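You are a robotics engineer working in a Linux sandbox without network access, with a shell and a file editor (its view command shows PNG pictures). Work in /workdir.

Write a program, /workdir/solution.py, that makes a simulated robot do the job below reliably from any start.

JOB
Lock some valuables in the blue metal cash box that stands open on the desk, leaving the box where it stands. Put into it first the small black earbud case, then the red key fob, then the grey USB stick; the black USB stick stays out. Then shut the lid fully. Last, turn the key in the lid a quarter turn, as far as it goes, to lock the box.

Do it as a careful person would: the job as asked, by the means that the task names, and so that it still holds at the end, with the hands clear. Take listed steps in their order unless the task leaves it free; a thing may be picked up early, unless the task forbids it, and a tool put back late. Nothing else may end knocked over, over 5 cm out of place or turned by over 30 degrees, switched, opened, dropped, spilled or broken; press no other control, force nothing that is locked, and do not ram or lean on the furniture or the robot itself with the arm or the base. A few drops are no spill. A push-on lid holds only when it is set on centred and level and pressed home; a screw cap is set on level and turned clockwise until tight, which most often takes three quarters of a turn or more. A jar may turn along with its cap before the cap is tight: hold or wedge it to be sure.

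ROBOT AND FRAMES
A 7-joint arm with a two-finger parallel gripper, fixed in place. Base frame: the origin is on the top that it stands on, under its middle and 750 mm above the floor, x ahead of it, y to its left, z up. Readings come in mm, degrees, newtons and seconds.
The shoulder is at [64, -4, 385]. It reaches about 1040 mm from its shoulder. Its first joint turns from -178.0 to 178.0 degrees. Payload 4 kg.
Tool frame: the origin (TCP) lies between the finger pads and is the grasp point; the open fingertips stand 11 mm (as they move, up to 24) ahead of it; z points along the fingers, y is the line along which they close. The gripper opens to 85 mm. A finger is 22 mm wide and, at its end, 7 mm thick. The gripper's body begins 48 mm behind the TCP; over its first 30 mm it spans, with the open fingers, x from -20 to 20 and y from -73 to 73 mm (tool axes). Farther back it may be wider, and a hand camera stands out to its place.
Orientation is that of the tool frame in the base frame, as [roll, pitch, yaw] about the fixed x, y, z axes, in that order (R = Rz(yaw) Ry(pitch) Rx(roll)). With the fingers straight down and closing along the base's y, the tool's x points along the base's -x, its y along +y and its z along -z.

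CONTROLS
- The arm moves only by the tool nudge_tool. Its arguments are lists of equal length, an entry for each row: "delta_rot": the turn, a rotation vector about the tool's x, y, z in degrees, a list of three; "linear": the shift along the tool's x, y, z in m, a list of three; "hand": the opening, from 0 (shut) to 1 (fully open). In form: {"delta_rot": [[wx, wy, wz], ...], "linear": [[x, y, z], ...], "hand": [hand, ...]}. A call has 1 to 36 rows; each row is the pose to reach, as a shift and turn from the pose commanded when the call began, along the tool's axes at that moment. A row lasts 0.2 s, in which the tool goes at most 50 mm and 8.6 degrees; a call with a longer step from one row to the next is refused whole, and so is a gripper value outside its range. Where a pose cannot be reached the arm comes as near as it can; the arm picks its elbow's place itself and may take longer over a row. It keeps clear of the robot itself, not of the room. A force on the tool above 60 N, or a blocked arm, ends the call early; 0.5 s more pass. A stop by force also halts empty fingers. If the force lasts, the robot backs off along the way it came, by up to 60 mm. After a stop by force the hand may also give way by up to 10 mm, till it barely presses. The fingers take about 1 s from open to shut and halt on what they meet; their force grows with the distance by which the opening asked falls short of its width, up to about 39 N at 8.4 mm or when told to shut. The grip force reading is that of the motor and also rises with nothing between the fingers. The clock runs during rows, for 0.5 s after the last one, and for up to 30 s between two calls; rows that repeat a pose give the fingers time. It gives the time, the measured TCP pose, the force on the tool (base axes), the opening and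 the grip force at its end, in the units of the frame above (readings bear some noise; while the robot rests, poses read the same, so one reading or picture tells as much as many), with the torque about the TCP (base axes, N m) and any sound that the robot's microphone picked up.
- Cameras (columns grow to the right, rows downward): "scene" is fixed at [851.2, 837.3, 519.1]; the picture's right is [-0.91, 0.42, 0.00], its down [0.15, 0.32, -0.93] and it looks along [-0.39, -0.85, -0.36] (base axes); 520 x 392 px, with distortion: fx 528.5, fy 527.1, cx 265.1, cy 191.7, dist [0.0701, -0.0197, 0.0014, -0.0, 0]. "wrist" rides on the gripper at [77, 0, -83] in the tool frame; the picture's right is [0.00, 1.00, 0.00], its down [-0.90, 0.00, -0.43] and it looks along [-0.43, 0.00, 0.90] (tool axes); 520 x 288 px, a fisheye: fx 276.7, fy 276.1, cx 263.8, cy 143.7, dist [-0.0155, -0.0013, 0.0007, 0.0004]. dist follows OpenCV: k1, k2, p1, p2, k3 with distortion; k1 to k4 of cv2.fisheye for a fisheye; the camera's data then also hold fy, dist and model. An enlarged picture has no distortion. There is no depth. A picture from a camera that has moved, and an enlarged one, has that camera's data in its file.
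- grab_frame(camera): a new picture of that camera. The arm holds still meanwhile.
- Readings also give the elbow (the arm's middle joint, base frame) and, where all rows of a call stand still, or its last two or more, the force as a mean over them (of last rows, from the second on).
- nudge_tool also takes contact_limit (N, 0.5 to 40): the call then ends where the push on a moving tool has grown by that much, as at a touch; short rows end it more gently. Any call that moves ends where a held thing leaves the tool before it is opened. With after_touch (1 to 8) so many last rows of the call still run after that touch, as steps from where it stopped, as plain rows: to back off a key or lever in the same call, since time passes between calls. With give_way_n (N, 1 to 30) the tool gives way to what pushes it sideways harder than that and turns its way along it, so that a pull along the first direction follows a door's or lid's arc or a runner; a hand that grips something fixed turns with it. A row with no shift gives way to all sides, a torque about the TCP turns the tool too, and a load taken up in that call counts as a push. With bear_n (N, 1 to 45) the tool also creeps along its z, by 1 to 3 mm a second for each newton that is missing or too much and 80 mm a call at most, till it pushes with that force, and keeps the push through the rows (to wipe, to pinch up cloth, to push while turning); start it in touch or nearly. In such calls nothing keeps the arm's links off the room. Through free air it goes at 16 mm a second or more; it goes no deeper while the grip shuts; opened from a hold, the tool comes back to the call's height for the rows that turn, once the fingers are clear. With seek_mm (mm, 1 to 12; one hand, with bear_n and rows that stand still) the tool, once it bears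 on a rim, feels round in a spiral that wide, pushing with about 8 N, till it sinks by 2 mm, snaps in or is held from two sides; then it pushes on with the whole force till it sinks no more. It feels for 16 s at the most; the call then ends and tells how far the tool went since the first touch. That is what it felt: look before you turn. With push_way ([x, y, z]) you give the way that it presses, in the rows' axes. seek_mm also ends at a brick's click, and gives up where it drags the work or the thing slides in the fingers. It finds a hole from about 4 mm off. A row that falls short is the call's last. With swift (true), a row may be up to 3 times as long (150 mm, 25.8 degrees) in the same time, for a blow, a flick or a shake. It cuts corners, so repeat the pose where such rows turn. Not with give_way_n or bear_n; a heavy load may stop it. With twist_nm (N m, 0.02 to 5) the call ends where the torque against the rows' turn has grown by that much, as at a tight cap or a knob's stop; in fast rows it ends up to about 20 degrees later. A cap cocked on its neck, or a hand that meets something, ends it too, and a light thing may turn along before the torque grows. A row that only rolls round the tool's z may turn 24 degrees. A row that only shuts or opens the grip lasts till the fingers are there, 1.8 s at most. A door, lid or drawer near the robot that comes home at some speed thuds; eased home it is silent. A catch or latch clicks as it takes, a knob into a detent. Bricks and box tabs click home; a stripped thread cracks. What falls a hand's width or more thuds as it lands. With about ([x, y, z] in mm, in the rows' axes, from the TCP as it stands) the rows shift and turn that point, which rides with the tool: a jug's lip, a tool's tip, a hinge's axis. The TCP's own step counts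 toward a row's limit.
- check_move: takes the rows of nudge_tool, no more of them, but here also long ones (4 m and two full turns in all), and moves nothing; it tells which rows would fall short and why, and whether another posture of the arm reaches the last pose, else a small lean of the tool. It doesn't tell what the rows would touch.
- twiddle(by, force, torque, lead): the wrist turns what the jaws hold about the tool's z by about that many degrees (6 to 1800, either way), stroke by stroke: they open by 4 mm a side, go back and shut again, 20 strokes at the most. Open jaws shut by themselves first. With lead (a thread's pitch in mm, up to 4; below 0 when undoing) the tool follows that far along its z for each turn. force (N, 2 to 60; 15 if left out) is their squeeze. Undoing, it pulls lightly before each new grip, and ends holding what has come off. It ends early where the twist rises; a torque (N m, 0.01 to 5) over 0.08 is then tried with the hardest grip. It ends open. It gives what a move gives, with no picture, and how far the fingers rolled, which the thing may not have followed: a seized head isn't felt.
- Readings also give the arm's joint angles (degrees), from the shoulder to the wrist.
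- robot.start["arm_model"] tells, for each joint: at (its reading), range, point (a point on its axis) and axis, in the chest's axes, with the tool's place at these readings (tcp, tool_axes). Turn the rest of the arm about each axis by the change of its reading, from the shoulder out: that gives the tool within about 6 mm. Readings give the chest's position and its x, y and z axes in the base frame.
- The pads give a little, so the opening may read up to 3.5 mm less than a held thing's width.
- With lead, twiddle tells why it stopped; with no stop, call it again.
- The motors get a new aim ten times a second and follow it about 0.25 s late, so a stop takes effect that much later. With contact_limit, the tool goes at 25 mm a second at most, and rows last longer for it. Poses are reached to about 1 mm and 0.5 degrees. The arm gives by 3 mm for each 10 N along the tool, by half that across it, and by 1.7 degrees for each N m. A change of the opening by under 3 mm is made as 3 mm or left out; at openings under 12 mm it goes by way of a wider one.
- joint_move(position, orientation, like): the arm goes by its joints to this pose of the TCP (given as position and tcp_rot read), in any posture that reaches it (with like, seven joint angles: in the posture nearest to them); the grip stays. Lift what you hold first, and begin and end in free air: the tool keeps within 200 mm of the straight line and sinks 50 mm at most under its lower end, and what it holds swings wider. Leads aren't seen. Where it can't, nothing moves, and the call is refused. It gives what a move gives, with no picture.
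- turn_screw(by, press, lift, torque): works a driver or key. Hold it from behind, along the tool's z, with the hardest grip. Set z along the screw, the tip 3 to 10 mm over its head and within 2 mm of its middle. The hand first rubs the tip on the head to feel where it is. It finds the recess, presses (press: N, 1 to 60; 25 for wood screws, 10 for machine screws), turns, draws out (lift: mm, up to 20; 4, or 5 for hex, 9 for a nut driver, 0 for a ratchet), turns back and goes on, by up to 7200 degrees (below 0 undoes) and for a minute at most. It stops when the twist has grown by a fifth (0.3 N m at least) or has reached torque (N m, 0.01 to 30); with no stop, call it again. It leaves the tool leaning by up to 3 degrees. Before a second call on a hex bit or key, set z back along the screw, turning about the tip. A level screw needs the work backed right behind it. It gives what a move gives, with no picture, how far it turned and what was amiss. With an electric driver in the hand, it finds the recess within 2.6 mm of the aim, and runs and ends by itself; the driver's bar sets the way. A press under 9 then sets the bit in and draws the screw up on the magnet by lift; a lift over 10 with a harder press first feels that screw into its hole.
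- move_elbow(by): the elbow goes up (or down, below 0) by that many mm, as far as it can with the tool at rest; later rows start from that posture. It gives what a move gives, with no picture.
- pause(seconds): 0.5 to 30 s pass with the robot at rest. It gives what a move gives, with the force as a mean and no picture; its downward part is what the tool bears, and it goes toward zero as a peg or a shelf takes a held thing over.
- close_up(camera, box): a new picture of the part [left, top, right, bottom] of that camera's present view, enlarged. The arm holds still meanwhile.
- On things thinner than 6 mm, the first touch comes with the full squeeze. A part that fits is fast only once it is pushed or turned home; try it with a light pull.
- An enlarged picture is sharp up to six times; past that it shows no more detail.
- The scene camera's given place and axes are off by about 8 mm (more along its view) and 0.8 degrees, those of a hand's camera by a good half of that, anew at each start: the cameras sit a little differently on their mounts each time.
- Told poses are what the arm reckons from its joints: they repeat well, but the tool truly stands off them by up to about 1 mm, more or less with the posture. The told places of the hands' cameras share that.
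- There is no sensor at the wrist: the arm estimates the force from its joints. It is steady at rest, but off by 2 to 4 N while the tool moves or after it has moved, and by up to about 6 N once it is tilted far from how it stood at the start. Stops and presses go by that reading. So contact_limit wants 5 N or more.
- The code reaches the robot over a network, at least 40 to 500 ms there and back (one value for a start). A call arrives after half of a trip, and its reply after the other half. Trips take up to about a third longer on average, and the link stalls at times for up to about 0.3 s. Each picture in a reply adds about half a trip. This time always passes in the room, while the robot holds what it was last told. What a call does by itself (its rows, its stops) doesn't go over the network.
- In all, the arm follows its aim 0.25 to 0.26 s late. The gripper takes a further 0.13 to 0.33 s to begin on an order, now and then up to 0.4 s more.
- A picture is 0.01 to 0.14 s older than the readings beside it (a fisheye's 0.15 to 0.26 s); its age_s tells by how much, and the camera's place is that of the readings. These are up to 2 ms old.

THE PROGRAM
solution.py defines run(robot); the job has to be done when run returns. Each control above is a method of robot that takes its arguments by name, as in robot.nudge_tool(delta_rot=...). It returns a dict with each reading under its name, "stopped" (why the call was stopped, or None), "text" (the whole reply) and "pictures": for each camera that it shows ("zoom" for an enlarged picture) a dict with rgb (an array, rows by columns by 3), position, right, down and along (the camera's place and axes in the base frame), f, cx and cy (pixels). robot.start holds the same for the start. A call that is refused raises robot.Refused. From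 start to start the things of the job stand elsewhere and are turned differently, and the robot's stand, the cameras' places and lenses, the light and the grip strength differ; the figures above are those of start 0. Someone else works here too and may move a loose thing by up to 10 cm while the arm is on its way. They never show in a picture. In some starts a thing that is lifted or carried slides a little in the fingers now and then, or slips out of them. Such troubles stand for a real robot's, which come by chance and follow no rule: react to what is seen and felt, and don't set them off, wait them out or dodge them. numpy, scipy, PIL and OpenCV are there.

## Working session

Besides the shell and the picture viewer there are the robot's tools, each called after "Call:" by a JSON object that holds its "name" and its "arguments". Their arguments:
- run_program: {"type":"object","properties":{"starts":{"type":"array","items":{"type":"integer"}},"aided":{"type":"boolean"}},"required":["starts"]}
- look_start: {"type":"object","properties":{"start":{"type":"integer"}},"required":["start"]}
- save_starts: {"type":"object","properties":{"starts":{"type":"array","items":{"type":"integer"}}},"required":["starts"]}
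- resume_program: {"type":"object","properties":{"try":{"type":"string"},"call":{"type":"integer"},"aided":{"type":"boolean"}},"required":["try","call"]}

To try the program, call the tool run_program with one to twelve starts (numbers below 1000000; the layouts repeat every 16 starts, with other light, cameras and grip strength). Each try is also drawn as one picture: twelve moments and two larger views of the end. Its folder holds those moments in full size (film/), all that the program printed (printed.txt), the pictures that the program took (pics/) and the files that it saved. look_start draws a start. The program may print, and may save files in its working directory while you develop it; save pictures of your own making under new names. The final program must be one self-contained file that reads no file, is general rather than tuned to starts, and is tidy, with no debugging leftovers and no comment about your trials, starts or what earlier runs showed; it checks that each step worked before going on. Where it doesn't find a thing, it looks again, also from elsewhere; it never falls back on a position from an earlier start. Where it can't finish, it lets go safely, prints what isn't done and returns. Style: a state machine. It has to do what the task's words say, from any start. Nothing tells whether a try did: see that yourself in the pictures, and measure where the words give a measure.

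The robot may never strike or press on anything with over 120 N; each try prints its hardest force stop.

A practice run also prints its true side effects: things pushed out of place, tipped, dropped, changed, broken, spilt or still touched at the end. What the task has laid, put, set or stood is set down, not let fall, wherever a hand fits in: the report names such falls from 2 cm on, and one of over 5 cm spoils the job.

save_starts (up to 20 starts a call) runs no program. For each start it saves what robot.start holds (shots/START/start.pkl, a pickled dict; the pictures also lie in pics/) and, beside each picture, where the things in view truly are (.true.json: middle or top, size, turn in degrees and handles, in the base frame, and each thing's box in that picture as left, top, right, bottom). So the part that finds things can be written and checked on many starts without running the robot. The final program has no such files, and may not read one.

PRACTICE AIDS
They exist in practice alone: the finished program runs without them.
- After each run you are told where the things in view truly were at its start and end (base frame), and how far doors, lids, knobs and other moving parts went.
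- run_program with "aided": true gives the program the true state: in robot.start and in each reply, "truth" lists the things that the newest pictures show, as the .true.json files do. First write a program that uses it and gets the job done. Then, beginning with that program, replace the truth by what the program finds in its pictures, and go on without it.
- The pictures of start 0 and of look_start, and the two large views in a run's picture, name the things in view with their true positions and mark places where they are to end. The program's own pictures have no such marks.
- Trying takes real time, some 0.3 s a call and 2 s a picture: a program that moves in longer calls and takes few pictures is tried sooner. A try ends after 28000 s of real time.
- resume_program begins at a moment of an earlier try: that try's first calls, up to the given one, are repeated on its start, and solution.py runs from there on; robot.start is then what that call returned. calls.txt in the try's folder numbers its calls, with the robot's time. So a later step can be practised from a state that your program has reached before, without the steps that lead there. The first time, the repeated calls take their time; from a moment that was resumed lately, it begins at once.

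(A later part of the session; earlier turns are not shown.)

```bash
cd /workdir; cat src/b_motion.py
```

```text
# ------------------------------------------------------------------ motion

FULL_OPENING = 85
NO_LOAD = np.zeros((0, 4))
BODY_BALLS = np.array([(0, 0, -122, 42), (0, 0, -160, 42), (0, 0, -200, 42), (0, 0, -238, 44),
                       (0, 0, -275, 50), (0, 0, -310, 58), (-40, 0, -98, 24), (83, 0, -100, 22),
                       (55, 0, -112, 16), (58, -25, -152, 26), (58, 25, -152, 26)], float)


def fingertip(width):
    """How far the fingertips stand ahead of the TCP."""
    return np.sqrt(57 ** 2 - (width / 2 - 6) ** 2) - 33


def finger_balls(width):
    """Balls (x, y, z, radius) in the tool frame that cover the fingers and the palm."""
    tip, half = fingertip(width), width / 2
    quarter = np.array([(7.5, half + 3.5, tip - 3.5, 3.5), (4, half + 7, tip - 14, 7),
                        (4, half + 7, tip - 29, 7), (9, half + 25, tip - 48, 9),
                        (7, 50 + width / 12, -62 - width / 4, 14)])
    palm = [(0, y, -71, 24) for y in (-22, 0, 22)]
    return np.vstack([quarter * (x, y, 1, 1) for x in (-1, 1) for y in (-1, 1)] + [palm])


def hand_clearance(tools, width, load, blocks):
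    """The least distance of the hand and its load from the blocks, and of its body from the desk."""
    balls = np.vstack([BODY_BALLS, finger_balls(width), load])
    centres = placed(tools, balls[:, :3])
    gaps = centres[..., 2].copy()
    gaps[:, len(BODY_BALLS):] += 35
    for block in blocks:
        np.minimum(gaps, block.distance(centres), out=gaps)
    return (gaps - balls[:, 3]).min(1)


class Chain:
    """The arm's kinematics, for many postures at a time."""
    FOREARM = np.array([(0.17, 46), (0.34, 46), (0.5, 46), (0.67, 48), (0.84, 54), (1, 68)])
    UPPER_ARM = np.array([(0.15, 55), (0.3, 50), (0.45, 50)])

    def __init__(self, start):
        model, chest = start['arm_model'], frame(start['chest position'], start['chest axes'])
        self.zero = np.array(model['at'], float)
        self.low, self.high = np.transpose(model['range'])
        self.points = placed(chest, model['point'])
        self.axes = np.array(model['axis']) @ chest[:3, :3].T
        self.axes /= np.linalg.norm(self.axes, axis=1, keepdims=True)
        self.tool = chest @ frame(model['tcp'], model['tool_axes'])

    def forward(self, postures):
        """The tool frames, and the joints' points and axes."""
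        moved, points, axes = np.eye(4)[None], [], []
        for point, axis, angle in zip(self.points, self.axes, np.radians(postures - self.zero).T):
            cross = np.cross(np.eye(3), axis)
            twist = np.zeros((4, 4))
            twist[:3, :3], twist[:3, 3] = cross, -cross @ point
            moved = moved @ (np.eye(4) + np.sin(angle)[:, None, None] * twist
                             + (1 - np.cos(angle))[:, None, None] * (twist @ twist))
            points.append(moved[:, :3, :3] @ point + moved[:, :3, 3])
            axes.append(moved[:, :3, :3] @ axis)
        return moved @ self.tool, np.stack(points, 1), np.stack(axes, 1)

    def solve(self, postures, goals, steps=10):
        """The postures nearest to the given ones that reach the goals, and which of them do."""
        for _ in range(steps):
            tools, points, axes = self.forward(postures)
            turn = turn_vector(goals[:, :3, :3] @ np.swapaxes(tools[:, :3, :3], 1, 2))
            miss = np.hstack([(goals[:, :3, 3] - tools[:, :3, 3]) / 1000, np.radians(turn)])
            effect = np.concatenate([np.cross(axes, tools[:, None, :3, 3] - points) / 1000, axes], 2)
            square = np.swapaxes(effect, 1, 2) @ effect + 1e-4 * np.eye(6)
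            change = np.degrees(effect @ np.linalg.solve(square, miss[..., None]))[..., 0]
            change /= np.maximum(1, np.abs(change).max(1, keepdims=True) / 30)
            postures = np.clip(postures + change, self.low, self.high)
        return postures, (np.abs(miss).max(1) < 3e-4) & (self.slack(postures) > 0.7)

    def slack(self, postures):
        """How far the nearest joint is from its limit."""
        return np.minimum(postures - self.low, self.high - postures).min(1)

    def guess(self, goals, swivel):
        """Elbow-up postures from which to solve for the goals."""
        wrist = placed(goals, [(0, 0, -310)])[:, 0] - self.points[0]
        bearing = np.degrees(np.arctan2(wrist[:, 1], wrist[:, 0]))
        yaw = np.degrees(np.arctan2(-goals[:, 0, 1], goals[:, 1, 1]))
        postures = np.tile([0.0, 30, 0, 90, 0, 60, 0], (len(goals), 1))
        postures[:, 0], postures[:, 2] = bearing - 0.6 * swivel, swivel
        postures[:, 6] = wrapped(180 - bearing + yaw)
        return postures

    def clearance(self, postures, blocks):
        """The least distance of the arm's links from the blocks."""
        joints = self.forward(postures)[1]
        shoulder, elbow, wrist = (joints[:, None, k] for k in (1, 3, 5))
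        centres = np.hstack([wrist + self.FOREARM[:, :1] * (elbow - wrist),
                             elbow + self.UPPER_ARM[:, :1] * (shoulder - elbow)])
        gaps = np.min([block.distance(centres) for block in blocks], 0)
        return (gaps - np.r_[self.FOREARM[:, 1], self.UPPER_ARM[:, 1]]).min(1)


class Planner:
    """Chooses postures, and ways between them, that keep clear of the room."""
    LEVERS = np.array([9, 9, 5, 7, 4, 5, 1.5])  # mm that the arm sweeps for a degree of each joint

    def __init__(self, chain, room):
        self.chain, self.room = chain, room

    def choose(self, moves, penalties, now, width, load=NO_LOAD, blocks=None, least=3, ample=60):
        """The best of many moves, each a row of tool frames: its index, first posture and cost.

        `blocks` holds the obstacles for each step of a move, where they are not the room's.
        The hand needs a gap of `least`, and gains nothing by more than `ample`.
        """
        blocks = blocks or [self.room.blocks()] * moves.shape[1]
        index, gaps = np.arange(len(moves)), np.full(len(moves), float(ample))
        for step in reversed(range(len(blocks))):
            gaps = np.minimum(gaps, hand_clearance(moves[index, step], width, load, blocks[step]))
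            index, gaps = self.remaining(gaps > least, index, gaps)
        swivel = np.repeat([0, -40, 40], len(index))
        costs = np.tile(penalties[index] + 100 / np.maximum(gaps, 1), 3) + np.abs(swivel) / 40
        index = np.tile(index, 3)
        first = postures = self.chain.solve(self.chain.guess(moves[index, 0], swivel),
                                            moves[index, 0])[0]
        costs += np.linalg.norm((first - now) * self.LEVERS, axis=1) / 250
        for step, obstacles in enumerate(blocks):
            postures, reached = self.chain.solve(postures, moves[index, step], 7)
            gaps, slack = self.chain.clearance(postures, obstacles), self.chain.slack(postures)
            costs += (200 / np.clip(gaps, 1, 80) + 10 / np.clip(slack, 1, 10)) / len(blocks)
            index, first, postures, costs = self.remaining(reached & (gaps > 12),
                                                           index, first, postures, costs)
        best = costs.argmin()
        return index[best], first[best], costs[best]

    @staticmethod
    def remaining(good, *arrays):
        if not good.any():
            raise Trouble('the hand has no room there')
        return [array[good] for array in arrays]

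    def route(self, start, goal, width, load=NO_LOAD):
        """Postures from start to goal; a load is kept low and over the desk."""
        blocks = self.room.blocks()
        nodes = np.array([start, goal])

        def survey(postures):
            tools = self.chain.forward(postures)[0]
            return tools[:, :3, 3], np.minimum(hand_clearance(tools, width, load, blocks),
                                               self.chain.clearance(postures, blocks) - 10)

        def rates(postures):
            places, gaps = survey(postures)
            rate = 1 + (35 / np.maximum(gaps, 3)) ** 2 + np.maximum(70 - places[:, 2], 0) / 5
            if len(load):
                rate += places[:, 2] / 120 + self.room.overhang(places) / 15
            return np.where(gaps > least, rate, np.inf)

        least = min(12, survey(nodes)[1].min() - 1.5)
        for count, spread in ((500, 110), (1500, 170), (3000, 240)):
            nodes = np.vstack([nodes, self.scatter(start, goal, count, spread)])
            node_rates = rates(nodes)
            nodes, node_rates = nodes[node_rates < np.inf], node_rates[node_rates < np.inf]
            path = self.cheapest(nodes, node_rates, rates)
            if path is not None:
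                return path
        raise Trouble('there is no free way')

    def scatter(self, start, goal, count, spread):
        postures = start + RANDOM.uniform(size=(count, 1)) * (goal - start)
        tools = self.chain.forward(postures)[0]
        noise = RANDOM.normal(size=(7, count)) * spread
        tools = shift(*noise[:3]) @ tools @ spin(*noise[3:6] / [[8], [8], [3]])
        tools[:, 2, 3] = 70 + np.abs(tools[:, 2, 3] - 70)
        postures[:, 2] += noise[6] / 8
        postures = self.chain.solve(postures, tools, 6)[0]
        return np.clip(postures, self.chain.low + 2, self.chain.high - 2)

    def cheapest(self, nodes, node_rates, rates):
        """The cheapest path from node 0 to node 1. Edges are checked only as they are used."""
        scaled = nodes * self.LEVERS
        near = spatial.cKDTree(scaled).query(scaled, min(len(nodes), 20))[1]
        pairs = np.column_stack([np.repeat(np.arange(len(nodes)), near.shape[1]), near.ravel()])
        pairs = np.vstack([pairs, combinations((0, 1), range(len(nodes))).T.astype(int)])
        a, b = np.unique(np.sort(pairs[pairs[:, 0] != pairs[:, 1]]), axis=0).T
        lengths = np.linalg.norm(scaled[a] - scaled[b], axis=1)
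        costs = lengths * np.minimum(node_rates[a], node_rates[b]) + 60
        unchecked = {pair: k for k, pair in enumerate(zip(a, b))}
        for _ in range(1500):
            graph = sparse.csr_matrix((costs, (a, b)), (len(nodes),) * 2)
            totals, previous = sparse.csgraph.dijkstra(graph, False, 1, True)
            if totals[0] == np.inf:
                return None
            path = [0]
            while path[-1] != 1:
                path.append(previous[path[-1]])
            edges = [tuple(sorted(pair)) for pair in zip(path, path[1:])]
            edges = [unchecked.pop(pair) for pair in edges if pair in unchecked]
            if not edges:
                return nodes[path]
            for k in edges:
                along = np.linspace(nodes[a[k]], nodes[b[k]], int(lengths[k] / 12) + 3)
                costs[k] = lengths[k] * rates(along).mean() + 60
        return None


class Arm:
    """The robot's controls and readings."""

    def __init__(self, robot):
        self.robot, self.chain = robot, Chain(robot.start)
        self.read(robot.start)
        self.aim, self.opening = self.pose, min(self.width, FULL_OPENING)

    def read(self, reply):
        turn = Rotation.from_euler('xyz', reply['tcp_rot'], degrees=True)
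        self.pose = frame(reply['position'], turn.as_matrix().T)
        self.posture = np.array(reply['joint angles'], float)
        self.width, self.stopped = reply['grip_width'], reply.get('stopped')
        self.force, self.elbow = np.array(reply['ft_force']), np.array(reply['elbow'])

    def follow(self, poses, **options):
        """Goes through the poses, one a row. True unless the robot stopped early."""
        for first in range(0, len(poses), 36):
            rows = np.linalg.inv(self.aim) @ np.array(poses[first:first + 36])
            self.read(self.robot.nudge_tool(
                delta_rot=turn_vector(rows).tolist(), linear=(rows[:, :3, 3] / 1000).tolist(),
                hand=[self.opening / FULL_OPENING] * len(rows), **options))
            self.aim = self.pose if self.stopped else self.aim @ rows[-1]
            if self.stopped:
                return False
        return True

    def line(self, goal, pace=20, **options):
        """Goes straight to a pose, by `pace` mm a row."""
        step = np.linalg.inv(self.aim) @ goal
        turn = turn_vector(step)
        count = int(max(np.linalg.norm(step[:3, 3]) / pace, np.linalg.norm(turn) / 5)) + 1
        parts = np.r_[np.arange(1, count + 1) / count, 1]
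        return self.follow(self.aim @ shift(*np.outer(step[:3, 3], parts))
                           @ spin(*np.outer(turn, parts)), **options)

    def grip(self, opening):
        self.opening = float(np.clip(opening, 0, FULL_OPENING))
        self.follow([self.aim] * 4)

    def swing(self, path):
        """Goes by the joints along a path of postures. True unless it stopped or strayed."""
        for start, end in zip(path, path[1:]):
            pieces = int(np.abs((end - start) / (30, 30, 30, 40, 40, 40, 75)).max()) + 1
            for before, after in itertools.pairwise(np.linspace(start, end, pieces + 1)):
                poses, joints, _ = self.chain.forward(np.linspace(before, after, 25))
                angles = Rotation.from_matrix(poses[-1, :3, :3]).as_euler('xyz', degrees=True)
                try:
                    self.read(self.robot.joint_move(position=poses[-1, :3, 3].tolist(),
                                                    orientation=angles.tolist(), like=after.tolist()))
                    self.aim = self.pose if self.stopped else poses[-1]
                except self.robot.Refused:
                    self.follow([*poses, poses[-1]])
                if (self.stopped or np.linalg.norm(self.elbow - joints[-1, 3]) > 45
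                        or np.linalg.norm(self.pose[:3, 3] - poses[-1, :3, 3]) > 5):
                    return False
        return True
```

```bash
cd /workdir; cat src/c_vision.py src/d_room.py
```

```text
# ------------------------------------------------------------------ vision

def lightness(rgb):
    return np.log(rgb.mean(2) + 4)


def blueness(rgb):
    return (rgb[..., 2] - rgb[..., 0]) / (rgb[..., 2] + rgb[..., 0] + 20)


def camera_frame(picture):
    return frame(picture['position'], [picture[axis] for axis in ('right', 'down', 'along')])


def hand_outline(tool, width, load):
    """Clouds of points that cover the two halves of the hand, and its load."""
    balls, corners = finger_balls(width), combinations((-1, 1), (-1, 1), (-1, 1)).T
    groups = [balls[balls[:, 1] > 22], balls[balls[:, 1] < -22], balls[balls[:, 2] < -60], load]
    return [placed(tool, (group[:, None, :3] + (group[:, None, 3:] + 5) * corners * 0.9).reshape(-1, 3))
            for group in groups if len(group)]


class Camera:
    """A camera, with the shift and turn by which it sits off its told place."""

    def __init__(self, name, doubt):
        self.name, self.doubt, self.error = name, np.repeat(doubt, 3), np.zeros(6)


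class View:
    """An undistorted picture. `clear` marks the pixels that the hand leaves free."""

    def __init__(self, camera, picture, hand):
        self.camera, self.told, self.focus = camera, camera_frame(picture), picture['f']
        self.middle = np.array([picture['cx'], picture['cy']])
        self.rgb = cv2.GaussianBlur(np.asarray(picture['rgb'], np.float32), (0, 0), 0.8)
        self.clear = ~self.covered(hand)

    def pose(self, error=None):
        error = self.camera.error if error is None else error
        return self.told @ shift(*error[:3]) @ spin(*error[3:])

    def project(self, points, error=None):
        """The pixels and depths of points."""
        pose = self.pose(error)
        local = (points - pose[:3, 3]) @ pose[:3, :3]
        depth = np.maximum(local[..., 2], 1)
        return local[..., :2] * (self.focus / depth[..., None]) + self.middle, depth

    def covered(self, clouds):
        """The pixels that lie behind the convex hull of any of the clouds of points."""
        mask = np.zeros(self.rgb.shape[:2], np.uint8)
        for cloud in clouds:
            pixels, depths = self.project(cloud)
            if depths.max() > 1:
                cv2.fillConvexPoly(mask, cv2.convexHull(pixels.round().astype(np.int32)), 1)
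        return mask > 0

    def read(self, image, points):
        """An image's values at rows of points; nan where they are out of sight."""
        pixels = self.project(points)[0].astype(np.float32)
        image = np.where(self.clear, image, np.float32(np.nan))
        return cv2.remap(image, pixels, None, cv2.INTER_LINEAR, borderValue=np.nan)


def search(score, centre, span, blurs):
    """The best spot on the desk by a score that is narrowed from blur to blur."""
    spots = np.r_[centre, 0] + RANDOM.uniform(-1, 1, (30000, 3)) * (span, span, 180)
    for blur in blurs:
        scores = score(standing(*spots.T), blur)
        best = spots[np.argsort(-scores)[:300]]
        spots = np.repeat(best, 20, 0)
        spots[1:] += RANDOM.normal(size=spots[1:].shape) * blur * (0.5, 0.5, 0.12)
    return standing(*best[0]), scores.max()


def rim(block, axes, margin, count=7):
    """Points round a flat block's rectangle, `margin` outside it."""
    along = np.linspace(-0.85, 0.85, count)
    unit = np.hstack([combinations(along, (-1, 1)), combinations((-1, 1), along)]).T
    half = np.subtract(block.high, block.low)[axes] / 2
    points = np.tile(np.add(block.high, block.low) / 2, (len(unit), 1))
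    points[:, axes] += unit * half + margin * np.trunc(unit)
    return points


def dark_rectangle(views, block, axes):
    """A score for a flat block that is darker than what lies round it."""
    images = [lightness(view.rgb) for view in views]

    def score(frames, blur):
        inner, outer = (placed(frames, rim(block, axes, side * blur)) for side in (-1, 1))
        steps = [view.read(image, outer) - view.read(image, inner)
                 for view, image in zip(views, images)]
        return np.nan_to_num(np.clip(steps, -0.8, 0.8)).mean((0, 2))
    return score


def find_desk(views, box):
    top = DESK._replace(low=(*DESK.low[:2], 0))
    return search(dark_rectangle(views, top, [0, 1]), box[:2, 3], 600, (60, 35, 20, 12, 7, 5))


def find_monitor(views, desk):
    return search(dark_rectangle(views, SCREEN, [0, 2]), desk[:2, 3], 600, (45, 28, 16, 10, 6, 4))


def find_box(views, centre, span, lid):
    """Where the box stands, roughly: blue on its faces, and not on the desk round it."""
    images = [np.clip(blueness(view.rgb) / 0.25, 0, 1) for view in views]

    def score(frames, blur):
        faces = np.vstack([rim(TRAY, [0, 1], -blur, 3) + (0, 0, height) for height in (-20, 25)]
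                          + [placed(lid_frame(np.eye(4), lid), rim(LID, [0, 1], -blur, 5))])
        around = np.vstack([rim(TRAY, [0, 1], 2 * blur, 4) + (0, 0, -30),
                            placed(lid_frame(np.eye(4), lid), rim(LID, [0, 1], 2 * blur, 4))])
        return sum(weight * np.nan_to_num(view.read(image, placed(frames, points))).mean(1)
                   for view, image in zip(views, images)
                   for weight, points in ((1, faces), (-0.7, around))) / len(views)
    return search(score, centre, span, (25, 16, 10, 7, 5))


# -------------------------------------------------------- the room and the job

class Thing(NamedTuple):
    """A loose thing, with its long side along x. It is an oval or a rounded cuboid."""
    name: str
    size: tuple
    oval: bool

    def block(self, where):
        length, width, height = self.size
        return Block((-length / 2, -width / 2, 0), (length / 2, width / 2, height), where=where)

    def span(self, across):
        """Its width between fingers that are turned by `across` from the narrowest way."""
        angle = np.radians(across)
        return np.hypot(self.size[1] * np.cos(angle), self.size[0] * np.sin(angle))


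CASE = Thing('the earbud case', (62, 48, 25), True)
FOB = Thing('the key fob', (50, 28, 12), False)
GREY_STICK = Thing('the grey USB stick', (56, 18, 8), False)
BLACK_STICK = Thing('the black USB stick', (56, 18, 8), False)


class Room:
    """Where things were last seen."""

    def __init__(self):
        self.box = self.monitor = self.desk = None
        self.lid = LID_OPEN
        self.things = {}

    def fixtures(self):
        return ([*STAND] + [part.at(self.monitor) for part in MONITOR]
                + [wall.at(self.desk) for wall in WALLS])

    def box_parts(self, angle):
        lid = lid_frame(self.box, angle)
        return ([wall.at(self.box) for wall in TRAY_WALLS]
                + [LID.at(lid), KEY_BOW.at(lid @ KEYHOLE), TAB.at(lid)])

    def blocks(self, but=None):
        return (self.fixtures() + self.box_parts(self.lid)
                + [thing.block(where) for thing, where in self.things.items() if thing != but])

    def overhang(self, places):
        """How far places lie outside the part of the desk that would catch a falling thing."""
        inner = DESK.grown((-70, -70, 2000)).at(self.desk)
        return np.maximum(inner.distance(places), 0)


def pinch(height, tilt, width):
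    """The tool frame that grips a thing of this height, in the frame of its foot."""
    lean = np.radians(np.abs(tilt))
    depth = (height / 2 - 2.5 - 11 * np.sin(lean)) / np.cos(lean)
    return shift(z=height / 2) @ DOWN @ spin(y=tilt) @ shift(z=depth - fingertip(width))
```

```bash
cd /workdir; cat src/e_job.py; cat dev/wrap1.py; cat dev/build.sh
```

```text
class Eyes:
    """Takes pictures."""

    def __init__(self, robot, arm):
        self.robot, self.arm, self.lenses = robot, arm, robot.start['pictures']
        self.scene, self.wrist = Camera('scene', (8, 0.8)), Camera('wrist', (4, 0.5))
        self.mount = np.linalg.inv(arm.pose) @ camera_frame(self.lenses['wrist'])
        self.load = NO_LOAD

    def look(self, camera, point=None, radius=None):
        """A view of all that lies within `radius` of a point, or the camera's whole view."""
        lens = self.lenses[camera.name]
        size = np.array(lens['rgb'].shape[1::-1])
        middle, half = size / 2, size / 2
        if point is not None:
            pose = self.arm.pose @ self.mount if camera is self.wrist else camera_frame(lens)
            ray = placed(np.linalg.inv(pose), [point])[0]
            aside = np.linalg.norm(ray[:2]) + 1e-6
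            angle = np.arctan2(aside, ray[2])
            spread = angle if camera is self.wrist else np.tan(min(angle, 1.4))
            half = np.clip(lens['f'] * np.arctan(radius / np.linalg.norm(ray)), 20, size / 2)
            middle = (lens['cx'], lens['cy']) + lens['f'] * spread * ray[:2] / aside
            middle = np.clip(middle, half, size - half)
        box = [int(edge) for edge in np.r_[middle - half, middle + half]]
        picture = self.robot.close_up(camera=camera.name, box=box)['pictures']['zoom']
        return View(camera, picture, hand_outline(self.arm.pose, self.arm.width, self.load))


class State(enum.Enum):
    SURVEY = enum.auto()
    CALIBRATE = enum.auto()
    FIND = enum.auto()
    APPROACH = enum.auto()
    GRASP = enum.auto()
    CARRY = enum.auto()
    SET_DOWN = enum.auto()
    CHECK_THING = enum.auto()
    CLOSE_LID = enum.auto()
    CHECK_LID = enum.auto()
    TURN_KEY = enum.auto()
    CHECK_KEY = enum.auto()
    RETREAT = enum.auto()
    GIVE_UP = enum.auto()
    END = enum.auto()


class Job:
    """The state machine. Each state is a method that returns the next state."""
    HIGH = 480
    HOVER = 75

    def __init__(self, robot):
        self.arm, self.chain, self.room = Arm(robot), Chain(robot.start), Room()
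        self.eyes, self.planner = Eyes(robot, self.arm), Planner(self.chain, self.room)
        self.waiting = [CASE, FOB, GREY_STICK]
        self.target = self.held = self.span = None

    def run(self):
        state = State.SURVEY
        visits = collections.Counter()
        while state is not State.END:
            visits[state, len(self.waiting)] += 1
            if visits[state, len(self.waiting)] > 6:
                return
            self.trace(state)
            state = getattr(self, state.name.lower())()

    def go(self, posture):
        for _ in range(5):
            path = self.planner.route(self.arm.posture, posture, self.arm.width, self.eyes.load)
            if self.arm.swing(path):
                return
            if self.held is not None and 'left the tool' in str(self.arm.stopped):
                raise Trouble('slipped')
        raise Trouble('the arm does not get there')

    def go_and_face(self, point, distance, yaws=range(0, 360, 30), aside=None):
        """Brings the wrist camera to face a point with nothing in between."""
        yaw, tilt, lean, scale = combinations(yaws, (-15, 0, 12, 25, 40), (-20, 0, 20), (1, 1.3))
        camera = self.eyes.mount[:3, 3] + np.outer(distance * scale, self.eyes.mount[:3, 2])
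        poses = shift(*point) @ spin(z=yaw) @ DOWN @ spin(lean, tilt) @ shift(*-camera.T)
        sight = placed(self.eyes.mount, [(0, 0, d) for d in np.arange(100, distance - 25, 20)])
        penalties = np.hypot(tilt - 25, lean) / 8 + 6 * (scale - 1)
        self.go(self.planner.choose(poses[:, None], penalties, self.arm.posture, self.arm.width,
                                    np.c_[sight, np.zeros(len(sight))], least=15)[1])

    def survey(self):
        arm, eyes, room = self.arm, self.eyes, self.room
        arm.line(shift(z=max(self.HIGH - arm.pose[2, 3], 1)) @ arm.aim, contact_limit=15)
        views = [eyes.look(eyes.scene), eyes.look(eyes.wrist)]
        self.see_box_roughly(views)
        axis = self.chain.points[0, :2]
        way = room.box[:2, 3] - axis
        bearing = np.degrees(np.arctan2(way[1], way[0]))
        side = 1 if arm.posture[6] > 0 else -1
        for radius, roll in ((300, 160), (430, 60), (360, -70)):
            pose = standing(*axis, bearing) @ shift(radius, 0, self.HIGH) @ spin(z=side * roll - 180) @ DOWN
            posture = self.chain.solve(self.chain.guess(pose[None], 0), pose[None])[0][0]
            if not arm.swing([arm.posture, posture]):
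                raise Trouble('the arm does not get there')
            views += [eyes.look(eyes.wrist), eyes.look(eyes.wrist, room.box[:3, 3] + (0, 0, 60), 220)]
        views += [eyes.look(eyes.scene), eyes.look(eyes.scene, room.box[:3, 3] + (0, 0, 100), 200)]
        self.see_room(views)
        return State.CALIBRATE

    def calibrate(self):
        middle = self.room.box[:3, 3] + (0, 0, 40)
        yaw = spot_of(self.arm.pose @ DOWN)[2]
        for turn in (0, 180):
            self.go_and_face(middle, 290, yaw + turn + np.arange(-60, 61, 20))
            self.eyes.look(self.eyes.wrist, middle, 190)
        return State.FIND

    def find(self):
        self.see_thing(self.waiting[0], True)
        return State.APPROACH

    def approach(self):
        thing, arm, room = self.waiting[0], self.arm, self.room
        for _ in range(4):
            where = room.things[thing]
            options = []
            for across in (0, -30, 30, -60, 60, 90) if thing.oval else (0, 90):
                span = thing.span(across)
                flip, tilt, lean = combinations((0, 180), range(-45, 46, 5), (-12, -6, 0, 6, 12))
                grips = where @ spin(z=flip + across) @ pinch(thing.size[2], tilt, span)
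                grips = shift(z=span / 2 * np.sin(np.radians(np.abs(lean)))) @ grips @ spin(x=lean)
                moves = grips[:, None] @ shift(z=-self.HOVER * np.array([1, 0.5, 0.2, 0]))
                penalties = (np.abs(tilt) / 6 + np.abs(lean) / 2) * (25 / thing.size[2]) ** 0.5
                try:
                    index, posture, cost = self.planner.choose(moves, penalties, arm.posture, min(span + 18, 85),
                                                         blocks=[room.blocks(but=thing)] * 4)
                except Trouble:
                    continue
                options.append((cost + abs(across) / (20 if thing.oval else 5), span, grips[index], posture))
            if not options:
                raise Trouble('the hand has no room there')
            _, self.span, self.target, posture = min(options, key=lambda option: option[0])
            self.go(posture)
            if abs(arm.opening - min(self.span + 18, 85)) > 1:
                arm.grip(self.span + 18)
            self.see_thing(thing, False)
            if np.abs(room.things[thing].copy() - where)[:2, 3].max() < 2.5:
                return State.GRASP
        return State.FIND

    def grasp(self):
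        thing, arm = self.waiting[0], self.arm
        hover = arm.aim
        if arm.line(self.target, 5, contact_limit=10):
            arm.grip(0)
            if abs(arm.width - self.span) < 6:
                self.held = np.linalg.inv(arm.pose) @ self.room.things.pop(thing)
                length, width, height = thing.size
                radius = height / 2
                balls = [(x * (length / 2 - radius), y * (width / 2 - radius), radius)
                         for x in (-1, 0, 1) for y in (-1, 1)]
                self.eyes.load = np.c_[placed(self.held, balls), np.full(6, radius)]
                arm.line(hover, 10)
                if arm.width > self.span / 2:
                    return State.CARRY
                self.held, self.eyes.load = None, NO_LOAD
                return State.FIND
            arm.grip(self.span + 18)
        arm.line(hover, 10)
        return State.FIND

    def carry(self):
        arm, room = self.arm, self.room
        self.see_box(False)
        for _ in range(3):
            box = room.box
            x, y, yaw, lean = combinations(range(-63, 64, 7), range(-42, 43, 7), range(0, 360, 45), (0, 8, 16))
            slots = box @ shift(x, y, TRAY_FLOOR) @ spin(z=yaw)
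            out = box[:2, 3] - self.chain.points[0, :2]
            out /= np.linalg.norm(out)
            slots[:, :3, :3] = spin(-out[1] * lean, out[0] * lean)[:, :3, :3] @ slots[:, :3, :3]
            moves = shift(z=np.array([80, 55, 30, 0])) @ (slots @ np.linalg.inv(self.held))[:, None]
            penalties = lean / 2 - np.hypot(x, y) / 8
            index, posture, cost = self.planner.choose(moves, penalties, arm.posture, self.span + 10, self.eyes.load, ample=12)
            self.trace('slot', x[index], y[index], yaw[index], lean[index], hand_clearance(moves[index], self.span + 10, self.eyes.load, room.blocks()))
            self.target = moves[index, -1]
            try:
                self.go(posture)
            except Trouble:
                self.held, self.eyes.load = None, NO_LOAD
                return State.FIND
            self.see_box(True)
            if np.abs(room.box - box)[:2, 3].max() < 3:
                return State.SET_DOWN
        return State.CARRY

    def set_down(self):
        thing, arm = self.waiting[0], self.arm
        hover = arm.aim
        if arm.line(shift(z=10) @ self.target, 5, contact_limit=10):
            arm.line(shift(z=-4) @ self.target, 1.5, contact_limit=7)
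        self.room.things[thing] = arm.pose @ self.held
        arm.grip(self.span + 10)
        self.held, self.eyes.load = None, NO_LOAD
        arm.line(hover, 12)
        return State.CHECK_THING

    def check_thing(self):
        thing = self.waiting[0]
        self.see_thing(thing, False)
        if TRAY.at(self.room.box).distance(self.room.things[thing][:3, 3]) > 0:
            return State.FIND
        self.waiting.pop(0)
        return State.FIND if self.waiting else State.CLOSE_LID

    def close_lid(self):
        arm, room = self.arm, self.room
        self.go_and_face(room.box[:3, 3] + (0, 0, 40), 290)
        self.see_box(True)

        def arc(angles, flip, first, last, lean):
            done = 1 - angles / room.lid
            tab = placed(lid_frame(room.box, angles), [(0, -158, 5.5)])[:, 0]
            return (shift(*tab.T) @ spin(z=spot_of(room.box)[2])
                    @ spin(x=first + (last - first) * done) @ spin(y=lean) @ shift(y=-8)
                    @ spin(z=90 + flip) @ DOWN @ shift(z=2 - fingertip(50)))

        options = combinations((0, 180), range(-30, 41, 10), range(0, 31, 10), range(-15, 16, 5)).T
        angles = np.linspace(room.lid, 0, 7)
        moves = np.array([arc(angles, *option) for option in options])
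        moves = np.hstack([moves[:, :1] @ shift(z=-45), moves, moves[:, -1:] @ shift(z=-60)])
        blocks = [room.fixtures()] * moves.shape[1]
        penalties = np.abs(options[:, 1:] - (0, 15, 0)) @ (0.1, 0.1, 0.4)
        index, posture, cost = self.planner.choose(moves, penalties, arm.posture, 64, blocks=blocks, least=12)
        arm.grip(64)
        self.go(posture)
        arm.line(moves[index, 1], 5, contact_limit=10)
        arm.grip(48)
        self.trace('tab', options[index])
        arm.follow(arc(np.linspace(room.lid, 6, 33), *options[index]))
        self.trace('arc')
        arm.follow(arc(np.r_[np.linspace(5.3, -1.2, 16), -1.2, -1.2], *options[index]))
        self.trace('home')
        arm.line(arc(np.array([0.5]), *options[index])[0])
        arm.grip(64)
        arm.line(moves[index, -1], 12)
        room.lid = 0
        return State.CHECK_LID

    def check_lid(self):
        self.go_and_face(self.room.box[:3, 3] + (0, 0, 60), 260)
        self.see_box(True)
        self.eyes.look(self.eyes.wrist, key_frame(self.room.box, 0)[:3, 3] + (0, 0, 20), 45)
        return State.TURN_KEY

    def turn_key(self):
        arm, room = self.arm, self.room
        key = key_frame(room.box, 0)[:3, 3] + (0, 0, 16)
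        out = key[:2] - self.chain.points[0, :2]
        out /= np.linalg.norm(out)

        def twist(turns, flip, lean):
            return (shift(*key) @ spin(-out[1] * lean, out[0] * lean)
                    @ spin(z=spot_of(room.box)[2] + 90 + flip + turns) @ DOWN @ shift(z=-fingertip(3)))

        options = combinations((0, 180), range(0, 13, 3)).T
        moves = np.array([twist(np.linspace(0, 95, 5), *option) for option in options])
        moves = np.hstack([moves[:, :1] @ shift(z=-50), moves])
        blocks = [room.fixtures() + [LID.at(lid_frame(room.box, 0))]] * 6
        index, posture, cost = self.planner.choose(moves, options[:, 1], arm.posture, 25, blocks=blocks)
        arm.grip(25)
        self.go(posture)
        arm.line(moves[index, 1], 5, contact_limit=10)
        arm.grip(0)
        self.trace('key', options[index])
        turns = np.r_[0, 0, np.linspace(0, 80, 18), np.linspace(82, 95, 8), 95, 95]
        arm.follow(twist(turns, *options[index]) @ shift(z=3))
        self.trace('turned')
        arm.follow(twist(np.full(2, 93.0), *options[index]))
        arm.grip(25)
        arm.line(arm.aim @ shift(z=-70), 12)
        return State.CHECK_KEY

    def check_key(self):
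        self.eyes.look(self.eyes.wrist, key_frame(self.room.box, 0)[:3, 3] + (0, 0, 20), 45)
        self.go_and_face(self.room.box[:3, 3] + (0, 0, 60), 260)
        self.see_box(True)
        self.eyes.look(self.eyes.wrist, key_frame(self.room.box, 0)[:3, 3] + (0, 0, 20), 45)
        return State.END


def run(robot):
    Job(robot).run()


# ======== dev: truth in place of vision
import pickle, time, builtins
LOG = []
def print(*a):
    LOG.append(' '.join(map(str, a)))
np.set_printoptions(precision=1, suppress=True, linewidth=170)
class Spy:
    def __init__(s, robot):
        s.r = robot; s.start = robot.start; s.Refused = robot.Refused; s.T = {}; s.pics = []; s.tag = ''; s.n = 0; s.last = robot.start; s.upd(robot.start)
    def upd(s, r):
        st = [t for t in r.get('truth') or [] if t['name'] == 'USB stick']
        if len(st) == 2: st[1]['name'] = 'black'
        elif len(st) == 1 and 'black' in s.T and np.linalg.norm(np.subtract(st[0]['centre'], s.T['black']['centre'])) < 12: st[0]['name'] = 'black'
        for t in r.get('truth') or []:
            o = s.T.get(t['name'])
            if o and 'coin' not in t['name'] and 'box ' not in t['name'] and 'cord' not in t['name'] and np.abs(np.subtract(o['centre'], t['centre'])).max() > 4 and s.tag not in ('GRASP', 'CARRY', 'SET_DOWN'):
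                print('   MOVED', t['name'], o['centre'], t['centre'], s.tag, s.last['position'], s.n)
            s.T[t['name']] = t
    def __getattr__(s, k):
        def f(**kw):
            s.n += 1
            info = ''
            if k == 'joint_move' and s.job.room.desk is not None:
                j = s.job; Q = np.linspace(j.arm.posture, kw['like'], 12); F = j.chain.forward(Q)[0]; fx = j.room.fixtures()
                G = (fx[:1], fx[1:2], fx[3:7], fx[7:], j.room.box_parts(j.room.lid))
                info = 'plate/col/mon/wall/box hand %s arm %s sink %.0f %s -> %s %s' % (np.array([hand_clearance(F, j.arm.width, j.eyes.load, b).min() for b in G]).round(), np.array([j.chain.clearance(Q, b).min() for b in G]).round(), min(F[0, 2, 3], F[-1, 2, 3]) - F[:, 2, 3].min(), Q[0].round(), Q[-1].round(), F[-1, :3, 3].round())
            try: r = getattr(s.r, k)(**kw)
            except s.Refused as e: print('   REFUSED', k, e, info); raise
            if info: print('   jm', s.n, info, round(r['time_s'] - s.last['time_s'], 1))
            s.upd(r)
            if k == 'close_up':
                p = dict(r['pictures']['zoom']); p.update(camera=kw['camera'], tag=s.tag, T=dict(s.T), seen=r.get('truth'), pose=s.job.arm.pose, width=s.job.arm.width, load=s.job.eyes.load, n=s.n, todo=len(s.job.waiting)); s.pics.append(p)
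            else:
                s.last = r
                if r.get('stopped') or r.get('heard'): print('   STOP', s.n, k, r['position'], r['ft_force'], r['grip_width'], str(r['stopped'])[:70], r.get('heard'))
                if k == 'joint_move':
                    d = np.linalg.norm(s.job.chain.forward(np.array([kw['like']]))[1][0, 3] - r['elbow'])
                    if d > 25: print('   JM off', round(d), r['joint angles'], np.array(kw['like']))
            return r
        return f
ROOMS = [standing(*c, yaw) @ shift(-537, 135) for yaw, c in ((0, (537, -135)), (0, (487, -135)), (-45, (320, -440)), (-90, (-135, -537)), (-90, (-35, -537)))]
NAMES = {CASE: 'earbud case', FOB: 'key fob', GREY_STICK: 'USB stick'}
def tframe(t):
    return shift(z=t['foot_top_z'][0]) @ standing(*t['centre'][:2], t['yaw'] + 90 * (t['name'] == 'USB stick'))
class Dev(Job):
    def trace(s, state, *a):
        spy = s.arm.robot
        if isinstance(state, State): spy.tag = state.name
        T = spy.T
        print(getattr(state, 'name', state), *a, spy.n, spy.last['time_s'], s.arm.pose[:3, 3], s.arm.posture.round(), 'w', s.arm.width, 'F', s.arm.force,
              *(() if s.waiting else ('lid', T['cash box lid']['now'], 'key', T['cash box key']['now'], T['cash box']['centre'], T['cash box']['yaw'])))
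    def see_box_roughly(s, views):
        s.room.box = tframe(s.arm.robot.T['cash box']); ax = s.arm.robot.T.get('cash box lid')
    def see_box(s, near):
        if near: s.eyes.look(s.eyes.wrist, s.room.box[:3, 3] + (0, 0, 40), 230)
        s.see_box_roughly(None)
    def see_room(s, views):
        T = s.arm.robot.T; st = np.array(T['USB stick']['centre'], float)
        R = min(ROOMS, key=lambda R: np.linalg.norm(placed(R, [(537, -135, 0)])[0][:2] - T['monitor']['centre'][:2]))
        s.room.desk = R @ shift(445, -65); s.room.monitor = R @ shift(537, -109)
        s.room.monitor = standing(*T['monitor']['centre'][:2], T['monitor']['yaw'] - 180) @ shift(0, 26)
        local = placed(np.linalg.inv(R), [st])[0]
        s.room.things[BLACK_STICK] = R @ standing(400 - local[0], -222, 90)
        for t, n in NAMES.items():
            if n in T: s.room.things[t] = tframe(T[n])
    def see_thing(s, thing, far):
        T = s.arm.robot.T
        if far:
            s.go_and_face(tframe(T[NAMES[thing]])[:3, 3] + np.r_[np.random.uniform(-1, 1, 2) * 25, 25], 380)
            s.eyes.look(s.eyes.wrist, tframe(T[NAMES[thing]])[:3, 3] + np.r_[np.random.uniform(-1, 1, 2) * 60, 0], 260)
        else:
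            s.eyes.look(s.eyes.wrist, s.room.things[thing][:3, 3], 120)
        s.room.things[thing] = tframe(T[NAMES[thing]])
def run(robot):
    spy = Spy(robot); spy.job = job = Dev(spy)
    try: job.run()
    except Trouble as e: print('TROUBLE', e)
    finally:
        open('log.txt', 'w').write('\n'.join(LOG) + '\n'); LOG.clear()
        for p in spy.pics: p['rgb'] = cv2.imencode('.png', p['rgb'])[1]
        pickle.dump(dict(pics=spy.pics, desk=job.room.desk, start={k: v for k, v in robot.start.items()}), open('log.pkl', 'wb'))
#!/bin/bash
cd /workdir; cat src/*.py $1 > solution.py; python3 -m py_compile solution.py && wc -l solution.py
```

```bash
cd /workdir; cat runs/015_start9/log.txt | cut -c1-260 | tail -50; grep -h REFUSED runs/015_start*/log.txt | cut -c1-330
```

```text
FIND 26 52.2 [312.4 169.1 222.5] [  46.   32.    6.  108.    6.   64. -163.] w 85.3 F [ 0.5 -0.1  1.6]
   jm 27 plate/col/mon/wall/box hand [187. 191. 149. 244.  81.] arm [432. 107. 197. 343. 329.] sink 0 [  46.   32.    6.  108.    6.   64. -163.] -> [  40.   25.    9.  102.   19.   68. -130.] [420. 104. 298.] 3.0
APPROACH 28 55.2 [419.5 104.4 298. ] [  40.   25.    9.  102.   19.   68. -130.] w 85.3 F [-1.8 -0.3 -0.6]
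   jm 29 plate/col/mon/wall/box hand [297. 245. 143. 297.  81.] arm [439. 111. 182. 337. 328.] sink 0 [  40.   25.    9.  102.   19.   68. -130.] -> [ 30.  29.   8.  97.  16.  55. -95.] [515. 108. 275.] 3.3
   jm 30 plate/col/mon/wall/box hand [193. 193. 116. 193.  65.] arm [413. 108. 147. 332. 282.] sink 0 [ 31.  29.   9.  97.  16.  55. -94.] -> [ 19.  43.   4.  90.   8.  60. -47.] [506.  79. 181.] 3.2
   jm 31 plate/col/mon/wall/box hand [113. 113.  83. 113.  57.] arm [382. 109. 101. 307. 220.] sink 0 [ 19.  43.   4.  90.   8.  60. -47.] -> [ 8. 57.  0. 83. -0. 65.  0.] [481.  58.  92.] 3.3
GRASP 33 66.7 [480.4  58.6  91.6] [ 8. 57. -0. 83.  0. 65. -0.] w 80.5 F [1.  1.8 0.7]
CARRY 36 75.7 [480.6  57.7  92.1] [ 8. 57. -0. 83.  0. 65. -0.] w 61.3 F [0.9 0.2 1. ]
slot -14.0 -21.0 180.0 0.0 [42.  28.9 24.  12.7] 36 75.7 [480.6  57.7  92.1] [ 8. 57. -0. 83.  0. 65. -0.] w 61.3 F [0.9 0.2 1. ]
   jm 37 plate/col/mon/wall/box hand [103. 103.  92. 103.  46.] arm [382. 106.  99. 305. 220.] sink 0 [ 8. 57. -0. 83.  0. 65. -0.] -> [ 23.  52.  14.  88.   3.  61. -12.] [486.  49. 124.] 2.2
   jm 38 plate/col/mon/wall/box hand [129. 129.  96. 129.  52.] arm [392. 101. 146. 350. 240.] sink 0 [ 23.  52.  13.  88.   3.  61. -12.] -> [ 38.  47.  27.  94.   5.  57. -23.] [498.  51. 176.] 1.6
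   jm 39 plate/col/mon/wall/box hand [120. 120. 105. 120.  26.] arm [339. 100. 186. 352. 274.] sink 0 [ 39.  47.  28.  93.   4.  58. -23.] -> [ 59.  44.  11. 120.  17.  36.  29.] [309. 168. 109.] 3.5
SET_DOWN 40 83.0 [309.1 168.7 108.9] [ 58.  44.   9. 120.  18.  37.  28.] w 61.3 F [ 1.1 -0.6 -0.2]
   STOP 42 nudge_tool [308.9, 168.3, 30.2] [0.9, 1.3, 2.4] 61.3 stopped in row 9: the force on the tool changed by as much as was aske None
CHECK_THING 44 93.7 [308.4 167.6 109.2] [ 58.  44.   9. 120.  20.  37.  26.] w 72.9 F [-0.1 -0.5  0.5]
FIND 45 93.7 [308.4 167.6 109.2] [ 58.  44.   9. 120.  20.  37.  26.] w 72.9 F [-0.1 -0.5  0.5]
   jm 46 plate/col/mon/wall/box hand [123. 126. 126. 126.  46.] arm [339. 102. 208. 354. 287.] sink 0 [ 58.  44.   9. 120.  20.  37.  26.] -> [ 49.  36.  11. 108.  21.  41. -24.] [438. 201. 182.] 4.1
   jm 47 plate/col/mon/wall/box hand [189. 189. 189. 189.  96.] arm [423. 104. 196. 352. 322.] sink 0 [ 49.  36.  10. 108.  21.  41. -24.] -> [ 41.  28.  13.  97.  22.  45. -74.] [561. 179. 298.] 3.4
APPROACH 48 101.2 [561.1 178.1 297.6] [ 41.  28.  14.  96.  21.  45. -74.] w 72.9 F [ 0.4 -0.3 -0.2]
   jm 49 plate/col/mon/wall/box hand [121. 121. 121. 121. 121.] arm [386. 105. 124. 330. 240.] sink 0 [ 41.  28.  14.  96.  21.  45. -74.] -> [ 15.  55.   0.  78.  -0.  47. -37.] [613. 152. 101.] 3.4
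GRASP 51 106.5 [612.8 152.  101.5] [ 15.  55.   0.  78.  -0.  47. -37.] w 45.6 F [-1.1 -0.4  0.8]
CARRY 54 115.5 [613.3 151.7 101.1] [ 16.  55.   1.  78.  -1.  47. -37.] w 28.1 F [ 0.5 -0.1  0.5]
slot 56.0 0.0 180.0 8.0 [34.  18.2 15.8 13.3] 54 115.5 [613.3 151.7 101.1] [ 16.  55.   1.  78.  -1.  47. -37.] w 28.1 F [ 0.5 -0.1  0.5]
   jm 55 plate/col/mon/wall/box hand [111. 111. 111. 111.  67.] arm [386. 109. 124. 324. 240.] sink 0 [ 16.  55.   1.  78.  -1.  47. -37.] -> [ 18.  38.   4. 111.   5.  23. -39.] [522. 104. 146.] 2.6
   jm 56 plate/col/mon/wall/box hand [ 98. 117. 117. 117.  24.] arm [357. 106. 153. 325. 224.] sink 1 [ 19.  38.   5. 110.   3.  23. -38.] -> [ 35.  35.  -1. 139.  -0.  14. -30.] [244. 138. 110.] 2.2
SET_DOWN 57 120.3 [243.8 137.6 111.1] [ 34.  35.  -2. 139.   2.  14. -32.] w 28.1 F [ 0.5 -0.1  0.1]
   STOP 59 nudge_tool [244.3, 138.1, 37.4] [0.6, -0.9, 2.0] 28.1 stopped in row 6: the force on the tool changed by as much as was aske None
CHECK_THING 61 130.3 [244.2 137.8 110.7] [ 35.  35.  -1. 139.   1.  14. -32.] w 37.5 F [-0.1 -0.7  0. ]
FIND 62 130.3 [244.2 137.8 110.7] [ 35.  35.  -1. 139.   1.  14. -32.] w 37.5 F [-0.1 -0.7  0. ]
   jm 63 plate/col/mon/wall/box hand [111. 121. 121. 121.  37.] arm [357. 106. 181. 333. 225.] sink 0 [ 35.  35.  -1. 139.   1.  14. -32.] -> [ 29.  28.  -5. 118.  -6.  53. -54.] [274. 182. 206.] 3.9
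   jm 64 plate/col/mon/wall/box hand [160. 173. 213. 213.  99.] arm [441. 112. 182. 312. 301.] sink 0 [ 30.  28.  -5. 118.  -6.  53. -54.] -> [ 23.  21.  -9.  96. -12.  92. -77.] [268. 206. 375.] 2.9
   jm 65 plate/col/mon/wall/box hand [290. 179.  27. 189. 152.] arm [452. 119. 172. 252. 347.] sink 0 [ 24.  21.  -8.  96. -12.  92. -76.] -> [  -4.   18.   -8.   85.   24.  115. -125.] [ 317. -104.  493.] 3.3
   jm 66 plate/col/mon/wall/box hand [293.  80.  22.  96. 250.] arm [456. 122. 172. 167. 354.] sink 0 [  -4.   18.   -7.   85.   24.  115. -125.] -> [ -27.   -4.    7.  113.   13.   88. -101.] [ 168. -157.  413.] 2.2
   jm 67 plate/col/mon/wall/box hand [189.  80.  24.  50. 215.] arm [461. 126. 161.  98. 370.] sink 0 [ -26.   -4.    7.  113.   13.   88. -101.] -> [ -38.   12.    7.  122.   17.   66. -145.] [ 160. -217.  298.] 3.2
APPROACH 68 145.8 [ 159.8 -217.2  297.9] [ -36.   12.    9.  122.   17.   65. -145.] w 37.5 F [ 1.8  0.1 -0.8]
   jm 69 plate/col/mon/wall/box hand [107. 127.  37.  36. 189.] arm [410. 112.  94.  76. 334.] sink 0 [ -36.   12.    9.  122.   17.   65. -145.] -> [ -39.   26.   11.  130.   17.   39. -144.] [ 166. -232.  186.] 2.6
   jm 70 plate/col/mon/wall/box hand [ 53. 108.  21.  37. 108.] arm [332. 102.  42.  72. 282.] sink 0 [ -39.   26.   11.  130.   17.   39. -145.] -> [ -42.   40.   13.  138.   16.   12. -143.] [ 155. -222.   97.] 2.3
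GRASP 72 153.0 [ 154.7 -222.2   96.7] [ -42.   40.   13.  138.   17.   12. -144.] w 74.8 F [ 1.2 -0.2 -1.1]
CARRY 75 161.9 [ 155.  -221.8   96.6] [ -42.   40.   12.  138.   20.   12. -147.] w 55.9 F [-0.3  0.9  1.3]
slot -42.0 21.0 225.0 0.0 [23.2 18.8 11.3  4.5] 75 161.9 [ 155.  -221.8   96.6] [ -42.   40.   12.  138.   20.   12. -147.] w 55.9 F [-0.3  0.9  1.3]
   jm 76 plate/col/mon/wall/box hand [ 48.  86.  20.  43. 107.] arm [332. 102.  41.  74. 281.] sink 0 [ -42.   40.   12.  138.   20.   12. -147.] -> [ -24.   20.   36.  143.   20.   32. -126.] [  79. -204.  206.] 6.9
   REFUSED joint_move it found no way there; nothing moved plate/col/mon/wall/box hand [ 95.  23.  36.  66. 162.] arm [402. 119.  82. 121. 328.] sink 0 [ -23.   20.   38.  143.   18.   32. -125.] -> [  -9.   -9.   50.  143.   17.   55. -168.] [  75. -133.  271
   jm 79 plate/col/mon/wall/box hand [145.  22.  30. 107. 161.] arm [459. 124. 170. 142. 392.] sink 0 [ -15.   -8.   45.  143.   16.   55. -166.] -> [   1.  -15.   22.  110.   15.   95. -142.] [ 179. -136.  459.] 2.8
   STOP 79 joint_move [174.4, -142.7, 443.2] [0.9, 0.1, 0.6] 34.8 the held thing left the tool; the commanded pose is now the measured o thud, thud, thud
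FIND 79 177.8 [ 174.4 -142.7  443.2] [  -2.  -14.   22.  113.   15.   91. -143.] w 34.8 F [0.9 0.1 0.6]
   jm 80 plate/col/mon/wall/box hand [323.  66.  31. 132. 252.] arm [459. 125. 247. 146. 398.] sink 0 [  -2.  -14.   22.  113.   15.   91. -143.] -> [   6.  -14.    8.   99.   -4.  115. -173.] [168.  13. 532.] 2.8
   MOVED USB stick [231.0, -12.0, 59.0] [254.0, 40.0, 4.0] FIND [174.4, -142.7, 443.2] 80
   jm 81 plate/col/mon/wall/box hand [250.  86.  61. 258.  75.] arm [460. 125. 195. 147. 364.] sink 0 [   2.  -14.    5.   99.   -4.  115. -172.] -> [  16.   11.    2.  116.    7.   77. -166.] [270.  17. 328.] 2.8
APPROACH 82 183.4 [270.5  17.1 327.5] [  16.   12.    2.  116.    7.   77. -166.] w 0.0 F [0.5 2.1 0.3]
TROUBLE the hand has no room there
   REFUSED joint_move it found no way there; nothing moved plate/col/mon/wall/box hand [301.  57.  27.  64. 266.] arm [465. 130. 225. 154. 454.] sink 0 [ -36.   -7.  -11.  122.   36.   83. -173.] -> [ -25.   -6.  -17.  113.   16.   95. -125.] [ 189. -103.  435.]
   REFUSED joint_move it found no way there; nothing moved plate/col/mon/wall/box hand [203.  50.  49. 194. 255.] arm [456. 122. 226.  83. 402.] sink 0 [  -4.    8.  -28.  124.   -8.   75. -132.] -> [ -23.  -17.   -6.  108.   10.  104. -173.] [152. -82. 490.]
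   REFUSED joint_move it found no way there; nothing moved plate/col/mon/wall/box hand [ 95.  23.  36.  66. 162.] arm [402. 119.  82. 121. 328.] sink 0 [ -23.   20.   38.  143.   18.   32. -125.] -> [  -9.   -9.   50.  143.   17.   55. -168.] [  75. -133.  271.]
```

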